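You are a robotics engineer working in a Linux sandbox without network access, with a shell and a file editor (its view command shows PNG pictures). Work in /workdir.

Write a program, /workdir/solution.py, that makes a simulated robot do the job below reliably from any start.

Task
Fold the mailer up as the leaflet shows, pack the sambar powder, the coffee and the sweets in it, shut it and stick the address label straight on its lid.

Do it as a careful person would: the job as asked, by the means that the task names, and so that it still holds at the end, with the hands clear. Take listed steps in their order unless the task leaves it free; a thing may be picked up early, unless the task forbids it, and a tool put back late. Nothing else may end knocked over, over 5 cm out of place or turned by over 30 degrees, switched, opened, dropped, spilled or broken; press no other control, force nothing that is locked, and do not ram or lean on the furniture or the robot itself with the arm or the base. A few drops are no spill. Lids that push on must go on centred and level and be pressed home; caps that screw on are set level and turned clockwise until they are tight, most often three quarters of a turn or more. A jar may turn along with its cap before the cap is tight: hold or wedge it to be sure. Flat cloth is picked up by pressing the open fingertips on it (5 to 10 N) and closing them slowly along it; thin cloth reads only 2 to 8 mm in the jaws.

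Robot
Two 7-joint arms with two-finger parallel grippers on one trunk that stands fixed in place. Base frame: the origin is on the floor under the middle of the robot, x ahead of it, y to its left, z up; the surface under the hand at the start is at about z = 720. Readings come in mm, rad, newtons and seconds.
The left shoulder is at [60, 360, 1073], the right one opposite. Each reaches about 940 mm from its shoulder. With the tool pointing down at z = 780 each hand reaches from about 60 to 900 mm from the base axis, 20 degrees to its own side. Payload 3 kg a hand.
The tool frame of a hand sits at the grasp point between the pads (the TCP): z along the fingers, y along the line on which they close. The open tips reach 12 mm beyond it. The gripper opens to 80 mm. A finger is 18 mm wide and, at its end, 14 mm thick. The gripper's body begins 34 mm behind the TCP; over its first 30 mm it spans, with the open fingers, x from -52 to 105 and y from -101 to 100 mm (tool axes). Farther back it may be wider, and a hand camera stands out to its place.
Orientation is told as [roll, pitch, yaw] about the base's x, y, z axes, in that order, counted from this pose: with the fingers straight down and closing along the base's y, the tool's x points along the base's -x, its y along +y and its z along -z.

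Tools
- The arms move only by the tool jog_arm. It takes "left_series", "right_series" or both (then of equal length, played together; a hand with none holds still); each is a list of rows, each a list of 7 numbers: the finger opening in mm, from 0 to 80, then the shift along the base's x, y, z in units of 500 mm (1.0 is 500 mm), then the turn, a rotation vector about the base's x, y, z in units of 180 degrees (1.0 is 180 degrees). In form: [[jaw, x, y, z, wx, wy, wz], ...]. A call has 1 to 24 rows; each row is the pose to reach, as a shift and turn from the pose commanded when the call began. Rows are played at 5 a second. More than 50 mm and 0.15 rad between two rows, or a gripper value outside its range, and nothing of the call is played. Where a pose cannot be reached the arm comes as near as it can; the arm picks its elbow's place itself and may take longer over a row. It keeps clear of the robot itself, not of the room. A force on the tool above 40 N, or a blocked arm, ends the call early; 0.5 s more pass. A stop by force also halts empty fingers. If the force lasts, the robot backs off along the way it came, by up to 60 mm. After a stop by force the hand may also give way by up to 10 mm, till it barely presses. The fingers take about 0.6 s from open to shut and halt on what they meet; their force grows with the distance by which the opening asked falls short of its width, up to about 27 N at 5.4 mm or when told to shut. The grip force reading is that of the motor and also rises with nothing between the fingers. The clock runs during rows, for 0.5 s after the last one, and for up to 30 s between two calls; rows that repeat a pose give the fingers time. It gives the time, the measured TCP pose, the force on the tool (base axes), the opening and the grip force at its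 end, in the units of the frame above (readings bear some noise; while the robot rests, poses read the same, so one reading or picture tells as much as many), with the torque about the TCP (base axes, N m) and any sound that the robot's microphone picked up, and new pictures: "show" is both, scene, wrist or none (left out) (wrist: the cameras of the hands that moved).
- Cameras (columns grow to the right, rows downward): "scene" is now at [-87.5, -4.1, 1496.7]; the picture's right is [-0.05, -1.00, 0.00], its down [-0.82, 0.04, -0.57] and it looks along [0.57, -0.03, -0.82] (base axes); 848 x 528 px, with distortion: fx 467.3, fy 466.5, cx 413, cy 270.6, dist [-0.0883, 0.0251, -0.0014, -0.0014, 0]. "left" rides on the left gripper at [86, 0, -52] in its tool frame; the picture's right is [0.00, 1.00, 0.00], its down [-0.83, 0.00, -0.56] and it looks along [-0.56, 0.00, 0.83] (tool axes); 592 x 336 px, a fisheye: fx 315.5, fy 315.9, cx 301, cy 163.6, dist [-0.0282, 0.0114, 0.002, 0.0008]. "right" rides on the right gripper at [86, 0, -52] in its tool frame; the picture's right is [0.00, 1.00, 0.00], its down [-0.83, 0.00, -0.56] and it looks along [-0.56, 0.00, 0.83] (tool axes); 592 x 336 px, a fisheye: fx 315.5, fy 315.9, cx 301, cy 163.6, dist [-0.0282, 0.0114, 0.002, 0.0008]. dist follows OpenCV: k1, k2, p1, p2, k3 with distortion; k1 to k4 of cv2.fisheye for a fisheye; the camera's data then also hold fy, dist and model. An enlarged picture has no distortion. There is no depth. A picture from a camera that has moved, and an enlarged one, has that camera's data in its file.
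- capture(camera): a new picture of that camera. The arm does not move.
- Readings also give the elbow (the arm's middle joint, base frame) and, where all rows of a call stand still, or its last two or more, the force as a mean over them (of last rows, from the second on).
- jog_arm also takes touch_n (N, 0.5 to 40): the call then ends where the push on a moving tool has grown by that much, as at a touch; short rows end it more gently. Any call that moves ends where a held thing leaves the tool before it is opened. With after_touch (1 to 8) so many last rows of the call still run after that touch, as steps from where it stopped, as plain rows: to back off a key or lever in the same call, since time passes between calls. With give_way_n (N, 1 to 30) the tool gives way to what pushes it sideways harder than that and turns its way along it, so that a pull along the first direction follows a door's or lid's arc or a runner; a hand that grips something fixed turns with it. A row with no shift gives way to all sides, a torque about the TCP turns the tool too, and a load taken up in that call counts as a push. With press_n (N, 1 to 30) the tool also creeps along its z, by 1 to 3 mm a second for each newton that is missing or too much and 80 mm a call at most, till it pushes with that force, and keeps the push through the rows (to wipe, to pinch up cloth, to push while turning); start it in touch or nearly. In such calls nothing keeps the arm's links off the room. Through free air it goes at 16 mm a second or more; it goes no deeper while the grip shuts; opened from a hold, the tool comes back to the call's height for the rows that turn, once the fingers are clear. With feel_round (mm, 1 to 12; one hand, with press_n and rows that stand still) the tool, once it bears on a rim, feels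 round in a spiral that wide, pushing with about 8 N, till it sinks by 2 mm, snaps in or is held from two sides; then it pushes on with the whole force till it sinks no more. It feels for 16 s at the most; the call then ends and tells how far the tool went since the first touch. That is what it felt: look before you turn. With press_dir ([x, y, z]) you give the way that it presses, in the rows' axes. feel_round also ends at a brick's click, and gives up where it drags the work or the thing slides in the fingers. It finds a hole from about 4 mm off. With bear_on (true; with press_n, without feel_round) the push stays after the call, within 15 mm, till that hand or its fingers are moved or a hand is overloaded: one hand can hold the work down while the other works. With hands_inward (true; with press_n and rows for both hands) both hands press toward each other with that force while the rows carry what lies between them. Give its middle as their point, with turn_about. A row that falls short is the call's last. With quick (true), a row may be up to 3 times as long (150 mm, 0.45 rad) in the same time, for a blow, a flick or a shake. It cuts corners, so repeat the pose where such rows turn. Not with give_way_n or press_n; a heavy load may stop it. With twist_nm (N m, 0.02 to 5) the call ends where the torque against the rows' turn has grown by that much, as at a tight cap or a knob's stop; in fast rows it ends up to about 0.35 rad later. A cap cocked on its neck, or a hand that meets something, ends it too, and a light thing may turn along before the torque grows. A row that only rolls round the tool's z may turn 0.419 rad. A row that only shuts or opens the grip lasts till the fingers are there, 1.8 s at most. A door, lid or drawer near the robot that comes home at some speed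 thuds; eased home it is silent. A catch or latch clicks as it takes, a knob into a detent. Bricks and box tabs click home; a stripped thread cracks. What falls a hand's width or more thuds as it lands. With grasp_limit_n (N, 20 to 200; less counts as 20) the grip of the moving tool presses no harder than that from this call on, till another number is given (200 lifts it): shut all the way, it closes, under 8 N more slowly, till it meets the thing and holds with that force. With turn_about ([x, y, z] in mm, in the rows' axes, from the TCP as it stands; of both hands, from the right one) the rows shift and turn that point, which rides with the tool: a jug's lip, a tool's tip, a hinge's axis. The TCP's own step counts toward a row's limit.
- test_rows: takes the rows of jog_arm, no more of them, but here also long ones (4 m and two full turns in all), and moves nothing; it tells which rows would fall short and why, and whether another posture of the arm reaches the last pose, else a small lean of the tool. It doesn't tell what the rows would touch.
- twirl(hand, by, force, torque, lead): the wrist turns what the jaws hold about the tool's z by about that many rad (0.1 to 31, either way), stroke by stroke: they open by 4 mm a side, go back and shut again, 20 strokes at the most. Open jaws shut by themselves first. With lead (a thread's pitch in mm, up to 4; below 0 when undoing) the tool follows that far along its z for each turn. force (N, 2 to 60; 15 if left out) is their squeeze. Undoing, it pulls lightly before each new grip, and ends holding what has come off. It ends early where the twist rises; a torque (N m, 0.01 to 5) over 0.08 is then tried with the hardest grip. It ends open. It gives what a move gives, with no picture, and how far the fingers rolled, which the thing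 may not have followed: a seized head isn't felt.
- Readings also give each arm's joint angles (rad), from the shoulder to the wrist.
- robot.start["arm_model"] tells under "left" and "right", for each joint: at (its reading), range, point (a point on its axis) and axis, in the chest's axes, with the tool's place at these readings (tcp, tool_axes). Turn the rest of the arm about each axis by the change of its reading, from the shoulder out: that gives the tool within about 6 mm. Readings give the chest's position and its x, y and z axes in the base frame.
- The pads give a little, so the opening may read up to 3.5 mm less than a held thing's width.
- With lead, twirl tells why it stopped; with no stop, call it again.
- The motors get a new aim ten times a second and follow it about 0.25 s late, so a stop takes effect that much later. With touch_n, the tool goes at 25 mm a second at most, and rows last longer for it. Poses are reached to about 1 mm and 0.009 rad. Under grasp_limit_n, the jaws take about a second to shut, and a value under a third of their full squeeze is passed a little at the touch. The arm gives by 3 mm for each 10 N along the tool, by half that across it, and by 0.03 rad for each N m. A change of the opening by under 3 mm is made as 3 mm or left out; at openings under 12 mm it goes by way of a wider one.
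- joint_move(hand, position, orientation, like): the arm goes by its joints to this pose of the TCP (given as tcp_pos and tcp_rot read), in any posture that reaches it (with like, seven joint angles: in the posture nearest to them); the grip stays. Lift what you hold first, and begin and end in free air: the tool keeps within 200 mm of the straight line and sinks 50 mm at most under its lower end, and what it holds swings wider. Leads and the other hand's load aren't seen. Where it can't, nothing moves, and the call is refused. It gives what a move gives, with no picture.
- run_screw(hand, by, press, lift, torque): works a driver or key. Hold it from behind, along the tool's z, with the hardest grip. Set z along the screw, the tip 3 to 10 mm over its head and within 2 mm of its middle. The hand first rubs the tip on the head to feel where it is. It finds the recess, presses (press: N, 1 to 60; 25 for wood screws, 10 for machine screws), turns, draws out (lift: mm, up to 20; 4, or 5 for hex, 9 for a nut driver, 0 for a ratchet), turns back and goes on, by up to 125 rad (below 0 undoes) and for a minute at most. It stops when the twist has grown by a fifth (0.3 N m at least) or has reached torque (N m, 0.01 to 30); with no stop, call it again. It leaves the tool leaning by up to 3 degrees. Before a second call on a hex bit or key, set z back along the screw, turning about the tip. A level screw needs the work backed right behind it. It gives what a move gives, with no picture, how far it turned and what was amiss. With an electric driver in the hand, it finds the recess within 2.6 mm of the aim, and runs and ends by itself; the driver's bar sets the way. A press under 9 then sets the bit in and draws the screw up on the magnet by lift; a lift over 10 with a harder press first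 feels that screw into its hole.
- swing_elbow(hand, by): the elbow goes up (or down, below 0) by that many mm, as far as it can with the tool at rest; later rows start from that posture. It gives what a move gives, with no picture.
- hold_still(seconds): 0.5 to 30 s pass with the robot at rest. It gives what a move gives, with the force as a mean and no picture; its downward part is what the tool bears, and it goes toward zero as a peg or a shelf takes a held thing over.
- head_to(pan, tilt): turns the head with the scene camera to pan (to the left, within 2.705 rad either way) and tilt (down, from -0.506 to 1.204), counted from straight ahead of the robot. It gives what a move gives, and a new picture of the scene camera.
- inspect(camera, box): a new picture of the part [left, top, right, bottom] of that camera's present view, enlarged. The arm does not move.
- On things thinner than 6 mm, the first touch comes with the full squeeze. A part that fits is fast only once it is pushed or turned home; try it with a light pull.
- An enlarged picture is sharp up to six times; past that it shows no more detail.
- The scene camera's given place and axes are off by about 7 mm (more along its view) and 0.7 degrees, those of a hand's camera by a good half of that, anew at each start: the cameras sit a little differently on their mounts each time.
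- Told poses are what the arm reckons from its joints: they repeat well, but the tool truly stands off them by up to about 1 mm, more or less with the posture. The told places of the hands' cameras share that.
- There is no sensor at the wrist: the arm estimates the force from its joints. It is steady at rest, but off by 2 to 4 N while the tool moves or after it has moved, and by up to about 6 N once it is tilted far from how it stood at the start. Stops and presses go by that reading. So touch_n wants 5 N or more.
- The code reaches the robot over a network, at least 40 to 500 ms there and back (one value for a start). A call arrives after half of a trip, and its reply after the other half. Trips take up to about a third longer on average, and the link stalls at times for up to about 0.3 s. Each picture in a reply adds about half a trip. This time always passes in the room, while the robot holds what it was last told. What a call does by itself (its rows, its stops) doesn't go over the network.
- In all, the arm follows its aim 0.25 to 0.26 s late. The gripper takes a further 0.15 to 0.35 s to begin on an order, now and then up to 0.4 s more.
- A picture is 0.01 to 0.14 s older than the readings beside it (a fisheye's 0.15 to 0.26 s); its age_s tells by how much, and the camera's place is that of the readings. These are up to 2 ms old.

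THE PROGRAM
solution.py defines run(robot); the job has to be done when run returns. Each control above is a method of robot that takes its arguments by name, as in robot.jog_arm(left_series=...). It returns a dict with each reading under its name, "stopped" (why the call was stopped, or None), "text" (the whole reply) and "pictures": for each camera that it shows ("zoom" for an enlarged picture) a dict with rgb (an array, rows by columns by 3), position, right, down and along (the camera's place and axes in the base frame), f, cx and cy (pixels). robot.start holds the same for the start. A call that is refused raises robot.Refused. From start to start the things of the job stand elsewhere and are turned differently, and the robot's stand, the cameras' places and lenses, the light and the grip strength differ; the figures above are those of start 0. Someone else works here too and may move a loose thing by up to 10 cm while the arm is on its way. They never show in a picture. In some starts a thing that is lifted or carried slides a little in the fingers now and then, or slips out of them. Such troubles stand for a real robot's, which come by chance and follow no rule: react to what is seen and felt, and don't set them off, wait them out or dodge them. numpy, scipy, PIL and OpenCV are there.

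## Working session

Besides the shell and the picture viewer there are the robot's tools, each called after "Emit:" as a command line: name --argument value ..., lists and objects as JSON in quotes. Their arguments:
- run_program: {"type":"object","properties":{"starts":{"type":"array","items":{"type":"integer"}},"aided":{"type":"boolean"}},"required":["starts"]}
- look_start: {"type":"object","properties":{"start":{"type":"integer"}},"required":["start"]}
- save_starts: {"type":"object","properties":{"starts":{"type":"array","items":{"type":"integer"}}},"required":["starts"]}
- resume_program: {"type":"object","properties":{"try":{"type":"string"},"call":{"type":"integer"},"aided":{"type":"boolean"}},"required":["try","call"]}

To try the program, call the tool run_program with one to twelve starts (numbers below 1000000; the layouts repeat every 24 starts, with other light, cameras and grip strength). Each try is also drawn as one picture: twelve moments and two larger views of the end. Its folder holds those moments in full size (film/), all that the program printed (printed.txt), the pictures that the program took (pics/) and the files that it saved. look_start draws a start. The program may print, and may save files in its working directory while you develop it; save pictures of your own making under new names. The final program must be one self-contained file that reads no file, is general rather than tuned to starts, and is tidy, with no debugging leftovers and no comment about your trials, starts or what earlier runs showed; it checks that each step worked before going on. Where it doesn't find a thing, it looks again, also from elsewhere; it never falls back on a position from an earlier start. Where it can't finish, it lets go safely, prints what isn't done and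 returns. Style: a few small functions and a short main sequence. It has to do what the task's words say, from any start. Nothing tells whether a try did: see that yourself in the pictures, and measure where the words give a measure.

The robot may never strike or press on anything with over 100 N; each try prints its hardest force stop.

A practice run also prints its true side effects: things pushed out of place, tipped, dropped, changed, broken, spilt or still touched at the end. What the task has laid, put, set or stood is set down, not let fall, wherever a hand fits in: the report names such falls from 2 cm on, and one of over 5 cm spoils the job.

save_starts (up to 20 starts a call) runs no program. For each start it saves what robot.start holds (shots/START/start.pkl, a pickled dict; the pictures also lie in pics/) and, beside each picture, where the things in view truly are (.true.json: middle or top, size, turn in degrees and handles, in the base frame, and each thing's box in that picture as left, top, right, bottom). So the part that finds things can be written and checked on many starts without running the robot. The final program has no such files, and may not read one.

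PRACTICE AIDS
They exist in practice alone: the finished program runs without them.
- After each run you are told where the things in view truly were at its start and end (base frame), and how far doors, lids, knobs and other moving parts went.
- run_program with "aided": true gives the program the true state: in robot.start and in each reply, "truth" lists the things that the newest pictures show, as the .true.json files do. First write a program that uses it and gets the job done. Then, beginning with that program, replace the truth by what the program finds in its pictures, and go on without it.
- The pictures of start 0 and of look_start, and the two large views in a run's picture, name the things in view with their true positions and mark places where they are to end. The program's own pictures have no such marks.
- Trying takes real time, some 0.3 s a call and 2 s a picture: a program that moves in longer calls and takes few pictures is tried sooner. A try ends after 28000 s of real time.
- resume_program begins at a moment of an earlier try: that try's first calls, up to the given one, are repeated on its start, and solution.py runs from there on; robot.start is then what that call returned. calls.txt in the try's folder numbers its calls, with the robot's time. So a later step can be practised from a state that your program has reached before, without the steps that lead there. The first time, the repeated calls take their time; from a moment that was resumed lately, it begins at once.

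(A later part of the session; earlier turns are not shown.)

View /workdir/v/b.png

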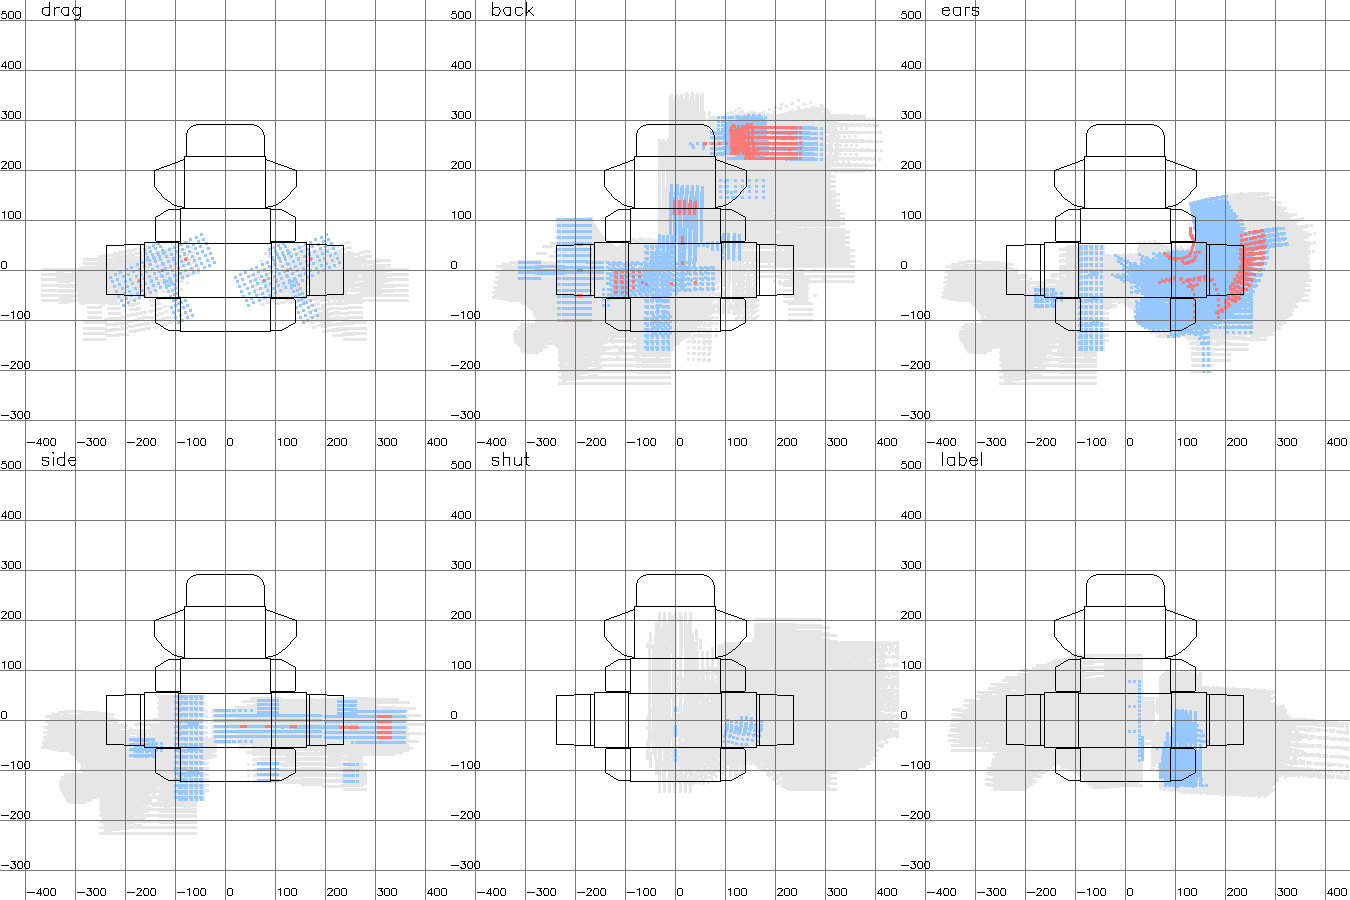

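```bash
cd /workdir && ls && wc -l p*.py dev.py
```

```text
chk.py
dev.py
fake.py
foot.py
jq.py
lab.py
lg
lib0.py
log.txt
m1.py
m2.py
m3.py
m4.py
mk.py
mv.py
old
p0_core.py
p1_model.py
p2_vision.py
p3_steps.py
p4_pack.py
p5_label.py
p6_plan.py
pics
q1.py
q2.py
q3.py
q4.py
q5.py
q6.py
q7.py
runs
shots
solution.py
start0
t1.py
t2.py
t3.py
t4.py
tools.py
top.py
tr.py
v
vis.py
  178 p0_core.py
   80 p1_model.py
  191 p2_vision.py
  209 p3_steps.py
   74 p4_pack.py
   31 p5_label.py
   60 p6_plan.py
  102 dev.py
  925 total
```

```bash
cd /workdir && cat p0_core.py p1_model.py
```

```text
"""Fold a mailer, pack three cartons in it, shut it and stick the address label on its lid.

Lengths are in mm and angles in degrees. The mailer's frame has its origin on the table under the
middle of the base, u to the right, v toward the lid and z up.
"""
from collections import namedtuple

import cv2
import numpy as np
from numpy.lib.stride_tricks import sliding_window_view
from scipy import ndimage, optimize
from scipy.spatial.transform import Rotation

TABLE = 720.0
X, Y, Z = np.eye(3)
SIDE = {'right': 1, 'left': -1}
OTHER = {'right': 'left', 'left': 'right'}


class Trouble(Exception):
    """A step did not come out as it should."""


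# ---------------------------------------------------------------- poses and motion

DOWN = np.diag([-1.0, 1.0, -1.0])                                # tool axes at zero roll, pitch and yaw
UPRIGHT = np.array([[0.0, -1, 0], [-1, 0, 0], [0, 0, -1]])       # jaws close along u, camera toward -v
TIP, THICK = 12.4, 13.5                                          # a fingertip's reach and thickness
FAST, BRISK, SLOW, CREEP = 45.0, 15.0, 5.0, 1.5                  # mm a row
ROOMY = [-1.3, 0.6, 1.5, 2.5, -0.7, 0.8, 0.6]                    # joint angles in rad, the elbow out

Way = namedtuple('Way', 'p R jaw step')


def rot(axis, angle):
    return Rotation.from_rotvec(np.radians(angle) * np.asarray(axis, float)).as_matrix()


def arc(angle):
    return np.array([np.cos(np.radians(angle)), np.sin(np.radians(angle))])


def attitude(yaw=0.0, to_u=0.0, to_v=0.0):
    """The upright hand, turned by yaw and then leaning toward +u and +v."""
    return rot(X, -to_v) @ rot(Y, to_u) @ rot(Z, yaw) @ UPRIGHT


def foremost(R, way, jaw=0.0):
    """The point of the fingertips, in tool axes, that lies farthest along a direction."""
    corners = np.array([[x, y * (jaw / 2 + THICK), TIP] for x in (-9, 9) for y in (-1, 1)])
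    reach = corners @ R.T @ np.asarray(way, float)
    return corners[reach > reach.max() - 0.01].mean(0)


def between(keys, step):
    """Rows of numbers that lead from key row to key row, changing by no more than step."""
    keys = np.array(keys, float)
    rows = [keys[0]]
    for a, b in zip(keys, keys[1:]):
        rows += list(np.linspace(a, b, int(np.ceil(np.abs(b - a).max() / step)) + 1)[1:])
    return rows


class Frame:
    """A level frame on the table. With side -1 it is mirrored, so that one plan serves both hands."""

    def __init__(self, x, y, yaw, side=1):
        self.pose, self.side = np.array([x, y, yaw], float), side
        self.origin = np.array([x, y, TABLE])
        self.axes = rot(Z, yaw) @ np.diag([side, 1.0, 1.0])

    def of(self, hand):
        return Frame(*self.pose, SIDE[hand])

    def moved(self, u, v, turn=0.0):
        return Frame(*self.world((u, v, 0))[:2], self.pose[2] + turn)

    def world(self, points):
        return self.origin + np.asarray(points, float) @ self.axes.T

    def local(self, points):
        return (np.asarray(points, float) - self.origin) @ self.axes

    def way(self, point, R, jaw=0.0, step=FAST, tool=(0, 0, TIP)):
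        """The waypoint that puts a point of the tool on a point of this frame."""
        return Way(self.world(np.asarray(point, float) - R @ np.asarray(tool, float)),
                   self.axes @ R @ np.diag([1.0, self.side, 1.0]), jaw, step)


HOME = Frame(470, 0, -90)


def swing_twist(hand, way):
    """An orientation as a lean and a twist, the twist counted within the wrist's range."""
    along = way.R[:, 2]
    lean = Rotation.align_vectors([along], [-Z])[0]
    flat = lean.inv().as_matrix() @ way.R @ DOWN
    wrist = way.p - 207 * along
    middle = np.arctan2(wrist[1] + 360 * SIDE[hand], wrist[0] - 60) + SIDE[hand] * np.pi / 4
    twist = (np.arctan2(flat[1, 0], flat[0, 0]) - middle + np.pi) % (2 * np.pi) - np.pi + middle
    return np.r_[lean.as_rotvec(), twist]


def rows_between(hand, a, b):
    """Poses from waypoint a to b, close enough together for jog_arm."""
    first, last = swing_twist(hand, a), swing_twist(hand, b)
    count = max(1, int(np.ceil(np.linalg.norm(b.p - a.p) / b.step - 1e-6)))
    while True:
        parts = np.linspace(0, 1, count + 1)
        angles = first + np.outer(parts, last - first)
        turns = Rotation.from_rotvec(angles[:, :3]) * Rotation.from_rotvec(np.outer(angles[:, 3], Z))
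        if (turns[1:] * turns[:-1].inv()).magnitude().max() < 0.147:
            return [Way(a.p + f * (b.p - a.p), R @ DOWN, a.jaw + f * (b.jaw - a.jaw), b.step)
                    for f, R in zip(parts[1:], turns.as_matrix()[1:])]
        count += 1


class Arms:
    """Plays waypoints and keeps what each hand was last told and what the robot last replied."""

    def __init__(self, robot):
        self.robot, self.reply, self.heard = robot, robot.start, ''
        self.at = {hand: self.measured(hand, self.gap(hand)) for hand in SIDE}

    def gap(self, hand):
        return float(self.reply[hand + '_finger_gap'])

    def force(self, hand):
        return np.array(self.reply[hand + '_force'], float)

    def measured(self, hand, jaw):
        R = Rotation.from_euler('xyz', self.reply[hand + '_tcp_rot']).as_matrix() @ DOWN
        return Way(np.array(self.reply[hand + '_tcp_pos'], float), R, jaw, FAST)

    def jaws(self, hand, *openings):
        return [self.at[hand]._replace(jaw=jaw) for jaw in openings]

    def raised(self, hand, by, step=FAST):
        return self.at[hand]._replace(p=self.at[hand].p + by * Z, step=step)

    def wait(self, seconds):
        self.reply = self.robot.hold_still(seconds=seconds)

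    def unwind(self, hand, way):
        """Goes to a waypoint in free air, with shoulder and wrist in the posture that leaves them most room."""
        self.reply = self.robot.joint_move(hand=hand, position=way.p.tolist(), like=ROOMY,
                                           orientation=Rotation.from_matrix(way.R @ DOWN).as_euler('xyz').tolist())
        self.at[hand] = way._replace(jaw=self.at[hand].jaw)

    def move(self, hand, ways, **options):
        self.move_both({hand: ways}, **options)

    def move_both(self, plans, **options):
        rows = {hand: [row for a, b in zip([self.at[hand]] + ways, ways) for row in rows_between(hand, a, b)]
                for hand, ways in plans.items()}
        count, done = max(map(len, rows.values())), 0
        rows = {hand: r + r[-1:] * (count - len(r)) for hand, r in rows.items()}
        while done < count:
            if self.reply['left_elbow'][1] > max(470, self.at['left'].p[1]):
                self.reply = self.robot.swing_elbow(hand='left', by=60)
            done += self.play({hand: r[done:done + 24] for hand, r in rows.items()}, options)

    def play(self, rows, options):
        """One call of jog_arm; gives the number of rows that are dealt with."""
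        series = {hand + '_series': [
            [float(np.clip(w.jaw, 0, 80)), *map(float, (w.p - self.at[hand].p) / 500),
             *map(float, Rotation.from_matrix(w.R @ self.at[hand].R.T).as_rotvec() / np.pi)] for w in ways]
            for hand, ways in rows.items()}
        self.reply = self.robot.jog_arm(**series, **options)
        stopped, text = self.reply['stopped'], self.reply['text']
        self.heard += text
        if not stopped and 'out of reach' not in text:
            self.at.update({hand: ways[-1] for hand, ways in rows.items()})
            return 24
        self.at.update({hand: self.measured(hand, self.gap(hand)) for hand in rows})
        if stopped and 'left the tool' in stopped:
            return int(stopped.split('row')[1].split()[0])
        raise Trouble(stopped or 'a pose is out of reach')


# ---------------------------------------------------------------- the mailer's shape

def both_halves(outline):
    return outline + [(-u, v) for u, v in reversed(outline)]


def make_panels():
    """For each panel of the flat blank: its parent, a point of its crease, the crease's axis, its outline."""
    corner = [tuple(np.array([55, 268]) + 23 * arc(a)) for a in (0, 30, 60, 90)]
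    ear = [(90, 57), (137, 57), (140, 60), (140, 105), (113, 120.5), (90, 120.5)]
    wing = [(81.3, 125), (101, 130), (121, 143), (142, 168), (142, 200), (81.3, 222)]
    panels = {
        'base': (None, (0, 0), X, both_halves([(93, -54), (93, 54)])),
        'front': ('base', (0, -54), -X, both_halves([(90, -54), (90, -122.5)])),
        'back': ('base', (0, 54), X, both_halves([(90, 54), (90, 122.3)])),
        'lid': ('back', (0, 122.3), X, both_halves([(81.3, 122.3), (81.3, 226.8)])),
        'tuck': ('lid', (0, 226.8), X, both_halves([(78, 226.8)] + corner))}
    for hand, s in SIDE.items():
        for name, parent, outline in (
                ('front ear', 'front', [(u, -v) for u, v in ear]), ('back ear', 'back', ear), ('wing', 'lid', wing),
                ('outer', 'base', [(93, -55.5), (162, -55.5), (162, 55.5), (93, 55.5)]),
                ('top', hand + ' outer', [(162, -51), (169, -51), (169, 51), (162, 51)]),
                ('inner', hand + ' top', [(169, -51), (236.3, -48.3), (236.3, 48.3), (169, 51)])):
            panels[f'{hand} {name}'] = (parent, (s * outline[0][0], 0), -s * Y, [(s * u, v) for u, v in outline])
    return panels


PANELS = make_panels()


def carried_by(name):
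    return [name] + [each for child, panel in PANELS.items() if panel[0] == name for each in carried_by(child)]


def panel_poses(folds):
    """For each panel, the rotation and shift that take it from the flat blank to its folded place."""
    poses = {None: (np.eye(3), np.zeros(3))}
    for name, (parent, point, axis, _) in PANELS.items():
        R, t = poses[parent]
        turn, pivot = rot(axis, folds.get(name, 0.0)), np.r_[point, 1.5]
        poses[name] = (R @ turn, t + R @ (pivot - turn @ pivot))
    return poses


def rims(name):
    """A panel's rims in the flat blank, each as its two ends and the way outward."""
    corners = np.insert(np.array(PANELS[name][3], float), 2, 1.5, 1)
    for a, b in zip(corners, np.roll(corners, -1, 0)):
        out = np.cross(b - a, Z) / np.linalg.norm(b - a)
        yield a, b, out * np.sign(out @ (a - corners.mean(0)))


LIT, INSIDE, OUTSIDE = np.array([[0.55, 0.45], [0.4, -0.25], [0.1, -0.6]])     # card's hue and brightness, from the table's
FACES = {name: np.array([(*Z, 3), (*-Z, 0)] + [(*out, out @ a) for a, _, out in rims(name)]) for name in PANELS}
MARKS = np.array([(number, *point, *np.cross(Z, out)) for number, name in enumerate(PANELS) for a, b, out in rims(name)
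                  for point in np.linspace(a, b, int(np.linalg.norm(b - a) / 6) + 2)[1:-1]])


def placed(M, poses, marks):
    """Where marks on the rims lie in the room, and which way the rims run there."""
    R, t = (np.array(part)[marks[:, 0].astype(int)] for part in zip(*(poses[name] for name in PANELS)))
    return M.world(np.einsum('nij,nj->ni', R, marks[:, 1:4]) + t), np.einsum('nij,nj->ni', R, marks[:, 4:]) @ M.axes.T


def cast(M, poses, eye, targets):
    """Follows rays from the eye: at what share of the way to its target each meets card, and the tone that it sees."""
    eye, rays = M.local(eye), (targets - eye).reshape(-1, 3) @ M.axes
    share, tones = np.full(len(rays), np.inf), np.zeros((len(rays), 2))
    for name, faces in FACES.items():
        normals = faces[:, :3] @ poses[name][0].T
        rates = normals @ rays.T + 1e-9
        meets = (faces[:, 3] + normals @ (poses[name][1] - eye))[:, None] / rates
        entries = np.where(rates < 0, meets, 0)
        hit = entries.max(0) < np.minimum(share, np.where(rates > 0, meets, np.inf).min(0))
        shaded = np.array([INSIDE] + [OUTSIDE] * (len(faces) - 1))
        share[hit] = entries[:, hit].max(0)
        tones[hit] = (shaded + (LIT - shaded) * normals[:, 2:].clip(0))[entries[:, hit].argmax(0)]
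    return share.reshape(targets.shape[:-1]), tones.reshape(*targets.shape[:-1], 2)
```

```bash
cd /workdir && cat p2_vision.py
```

```text
# ---------------------------------------------------------------- seeing

class Camera:
    """What is learnt about a camera: how it sits on its mount, and the colour that it sees in the table."""

    def __init__(self, doubt):
        self.doubt, self.error, self.wood = np.repeat(doubt, 3), np.zeros(6), None


class View:
    """A picture as hue, brightness and warmth, each counted from the table's."""

    def __init__(self, camera, picture):
        self.camera, self.picture, self.eye = camera, picture, np.array(picture['position'], float)
        self.axes = np.array([picture['right'], picture['down'], picture['along']])
        r, g, b = np.log(cv2.GaussianBlur(picture['rgb'].astype(np.float32), (0, 0), 0.8) + 4).transpose(2, 0, 1)
        self.colours = np.dstack([4 * (2 * g - r - b), g, r - b])
        if camera.wood is None:
            seen = self.from_above(self.colours, Frame(540, 0, -90), 0, (500, 220), 5, np.nan).reshape(-1, 3)
            warm = np.median(seen[seen[:, 2] > np.nanmedian(seen[:, 2])], axis=0)
            camera.wood = np.median(seen[(np.abs(seen - warm) < (0.3, 1, 0.2)).all(1)], axis=0)
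        self.colours -= camera.wood
        self.brown = np.float32((np.abs(self.colours[..., 0]) < 1) & (np.abs(self.colours[..., 2]) < 0.35))

    def project(self, points):
        picture, error = self.picture, self.camera.error
        q = ((points - self.eye) @ self.axes.T - error[:3]) @ rot(error[3:], 1)
        flat = q[..., :2] / np.maximum(q[..., 2:], 1)
        if 'dist' in picture:
            r = np.linalg.norm(flat, axis=-1, keepdims=True) + 1e-9
            bent = np.arctan(r) if picture['model'] == 'fisheye' else r
            flat = flat * bent / r * (1 + picture['dist'][0] * bent ** 2 + picture['dist'][1] * bent ** 4)
        return flat * (picture['f'], picture.get('fy', picture['f'])) + (picture['cx'], picture['cy'])

    def from_above(self, image, F, z, half, step, beyond=0.0):
        """The image laid out on a level plane round a frame's origin: columns go along u, rows along v."""
        return sample(image, self.project(level_grid(F, z, half, step)), beyond)


def level_grid(F, z, half, step):
    u, v = np.meshgrid(*(np.arange(-h, h + step / 2, step) for h in half))
    return F.world(np.dstack([u, v, np.full(u.shape, z)]))


def sample(image, pixels, beyond=0.0):
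    return cv2.remap(image, np.clip(pixels, -9, 9999).astype(np.float32), None, cv2.INTER_LINEAR, borderValue=(beyond,) * 3)


Edges = namedtuple('Edges', 'marks pixels normals clearness')


def edges_seen(view, M, poses, reach, marks=MARKS):
    """Looks across each rim, up to reach pixels either way, for the change of tone that is expected there."""
    points, runs = placed(M, poses, marks)
    across = np.cross(runs, points - view.eye)
    pixels = view.project(points)
    normals = (view.project(points + across * 1e-3) - pixels) * 1e3
    scale = np.linalg.norm(normals, axis=1, keepdims=True) + 1e-9
    across, normals = across / scale, normals / scale
    share, expected = cast(M, poses, view.eye, points[:, None] + np.arange(-5, 5.1, 0.5)[:, None] * across[:, None])
    expected = ndimage.gaussian_filter1d(expected, 2, axis=1, order=1, mode='nearest')
    lines = pixels[:, None] + np.arange(-5 - reach, 5.1 + reach, 0.5)[:, None] * normals[:, None]
    seen = np.gradient(sample(view.colours, lines)[..., :2], axis=1)
    contrast = np.sum(expected ** 2, axis=(1, 2))
    match = np.einsum('nscw,nwc->ns', sliding_window_view(seen, 21, 1), expected) / (contrast[:, None] + 0.01)
    plain = sliding_window_view(sample(view.brown, lines), 21, 1).mean(2) > 0.85
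    match *= plain
    best = match.argmax(1)
    shown = (np.abs(share[:, 10] - 1) * np.linalg.norm(points - view.eye, axis=1) < 6) & (contrast > 0.015)
    found = marks, pixels + (best[:, None] / 2 - reach) * normals, normals, np.clip(4 * match.max(1) - 0.6, 0, 1)
    return Edges(*(part[shown & plain.any(1)] for part in found))


def fit_mailer(views, M, folds, loose=(), cameras=(), reaches=(14, 8, 4, 3)):
    """Fits the mailer's pose and its loose folds, and the mounts of the given cameras, to the edges in the views."""
    expected = np.array([folds[name] for name in loose])

    def state(x):
        for camera, error in zip(cameras, x[3 + len(loose):].reshape(-1, 6)):
            camera.error = error
        return Frame(*x[:3]), {**folds, **dict(zip(loose, x[3:]))}

    def misfit(x):
        F, angles = state(x)
        poses = panel_poses(angles)
        return np.concatenate([np.sum((view.project(placed(F, poses, e.marks)[0]) - e.pixels) * e.normals, 1)
                               for view, e in zip(views, edges)])

    def doubts(x):
        return np.concatenate([(x[3:3 + len(loose)] - expected) / 4] + [2 * c.error / c.doubt for c in cameras])

    x = np.concatenate([M.pose, expected] + [camera.error for camera in cameras])
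    for reach in reaches:
        F, angles = state(x)
        edges = [edges_seen(view, F, panel_poses(angles), reach) for view in views]
        for scale in (reach, reach / 3):
            weights = np.concatenate([e.clearness for e in edges]) / np.hypot(1, misfit(x) / scale)
            x = optimize.least_squares(lambda y: np.r_[weights * misfit(y), doubts(y), (y - x) / 100], x, method='lm', max_nfev=2 * len(x) + 2).x
    return state(x)


def search_mailer(view, M, folds, half, turns):
    """The pose, within half of the given one, at which the mailer's tones best match the picture."""
    step, size, level, poses = 6, 360, Frame(*M.pose[:2], 0), panel_poses(folds)
    seen = view.from_above(view.colours[..., :2].clip(-0.7, 0.7) * view.brown[..., None], level, 0, np.add(half, size), step)
    found = []
    for yaw in M.pose[2] + np.asarray(turns):
        tones = cast(Frame(*M.pose[:2], yaw), poses, view.eye, level_grid(level, 0, (size, size), step))[1]
        _, score, _, place = cv2.minMaxLoc(cv2.matchTemplate(seen, np.float32(tones), cv2.TM_CCORR))
        found.append((score / np.sum(tones ** 2), *(M.pose[:2] + step * np.array(place) - half), yaw))
    return Frame(*max(found)[1:])


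def clearness(views, M, folds, marks=MARKS):
    """For each mark that should show in the views, how clearly it does, from 0 to 1."""
    return np.concatenate([edges_seen(view, M, panel_poses(folds), 2, marks).clearness for view in views])


def scan_fold(views, M, folds, name):
    """The angle of one fold that the pictures bear out best."""
    marks = MARKS[np.isin(list(PANELS), carried_by(name))[MARKS[:, 0].astype(int)]]
    return max(range(-9, 130, 3), key=lambda angle: np.sum(clearness(views, M, {**folds, name: angle}, marks) - 0.6))


Patch = namedtuple('Patch', 'half rim contrast')       # a white rectangle, and how the rim round it differs in colour
CARTONS = {name: Patch((33, 18), 4.5, contrast) for name, contrast in
           (('sambar powder', (-1.6, 0, 0.7)), ('coffee', (-0.7, 0, -0.6)), ('sweets', (1.7, 0, 0.65)))}
ON_FEEDER, ON_CARD = Patch((30, 42.5), 6, (0, -1, 0)), Patch((30, 42.5), 6, (0.3, -0.3, 0.25))


def match_patch(view, patch, F, z, reach, turns, step):
    """The frame, within reach of the given one, in which a patch at height z matches best, and how well."""
    size = np.ceil(np.add(patch.half, patch.rim) / step) * step
    rim = np.clip((np.abs(F.local(level_grid(F, z, size, step))[..., :2]) - patch.half).max(2) / step + 0.5, 0, 1)
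    pattern, found = np.float32((rim - rim.mean())[..., None] * patch.contrast), []
    for turn in turns:
        seen = view.from_above(view.colours, F.moved(0, 0, turn), z, size + reach, step)
        seen[..., 1] = ndimage.grey_closing(seen[..., 1], int(8 / step) * 2 + 1)
        likeness, strength = (cv2.matchTemplate(seen * np.not_equal(patch.contrast, 0), pattern, method)
                              for method in (cv2.TM_CCOEFF_NORMED, cv2.TM_CCOEFF))
        _, score, _, place = cv2.minMaxLoc(likeness * np.clip(2 * strength / np.sum(pattern ** 2), 0, 1))
        found.append((score, turn, *(step * np.array(place) - reach)))
    score, turn, u, v = max(found)
    return F.moved(0, 0, turn).moved(u, v), score


def find_patch(view, patch, F, z, reach, swing=90):
    F = match_patch(view, patch, F, z, reach, range(-swing, swing, 10), 2.5)[0]
    return match_patch(view, patch, F, z, 6, np.arange(-8, 8.1, 0.5), 1)


class Eyes:
    """Keeps track of where the mailer lies and how far each of its creases is folded."""

    def __init__(self, robot):
        self.robot = robot
        self.cameras = {'scene': Camera((7, 0.7)), 'left': Camera((4, 0.4)), 'right': Camera((4, 0.4))}
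        self.scene = self.view('scene')
        self.M, self.folds, self.loose, self.room = HOME, dict.fromkeys(PANELS, 0.0), set(), None

    def view(self, name):
        return View(self.cameras[name], self.robot.capture(camera=name)['pictures'][name])

    def zoom(self, point, half=110):
        half, size = np.array([1.6, 1]) * half, np.array(self.scene.brown.shape[::-1])
        middle = np.clip(self.scene.project(point), half, size - half)
        box = [int(edge) for edge in (*(middle - half), *(middle + half))]
        return View(self.cameras['scene'], self.robot.inspect(camera='scene', box=box)['pictures']['zoom'])

    def views(self):
        self.robot.hold_still(seconds=0.5)
        return [self.zoom(self.M.world((0, 45, 40))), self.view('left'), self.view('right')]

    def look(self, moved=None):
        """Finds the mailer anew. The folds that were moved are given with the angles that they should have now."""
        views, doubtful = self.views(), moved or {}
        self.loose.update(*map(carried_by, doubtful))
        M, folds, loose = self.M, {**self.folds, **doubtful}, [name for name in PANELS if name in self.loose]
        for _ in range(2):
            M, angles = fit_mailer(views, M, folds, loose, reaches=(14, 8, 4))
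            for name in doubtful:
                angles[name] = scan_fold(views, M, angles, name)
            M, angles = fit_mailer(views, M, angles, loose, reaches=(5, 3))
            self.quality = clearness(views, M, angles).mean()
            if self.quality > 0.6:
                self.M, self.folds = M, angles
                return M
            M, doubtful = search_mailer(views[0], self.M, folds, (132, 132), range(-45, 46, 5)), loose
        raise Trouble('the mailer is not to be made out')
```

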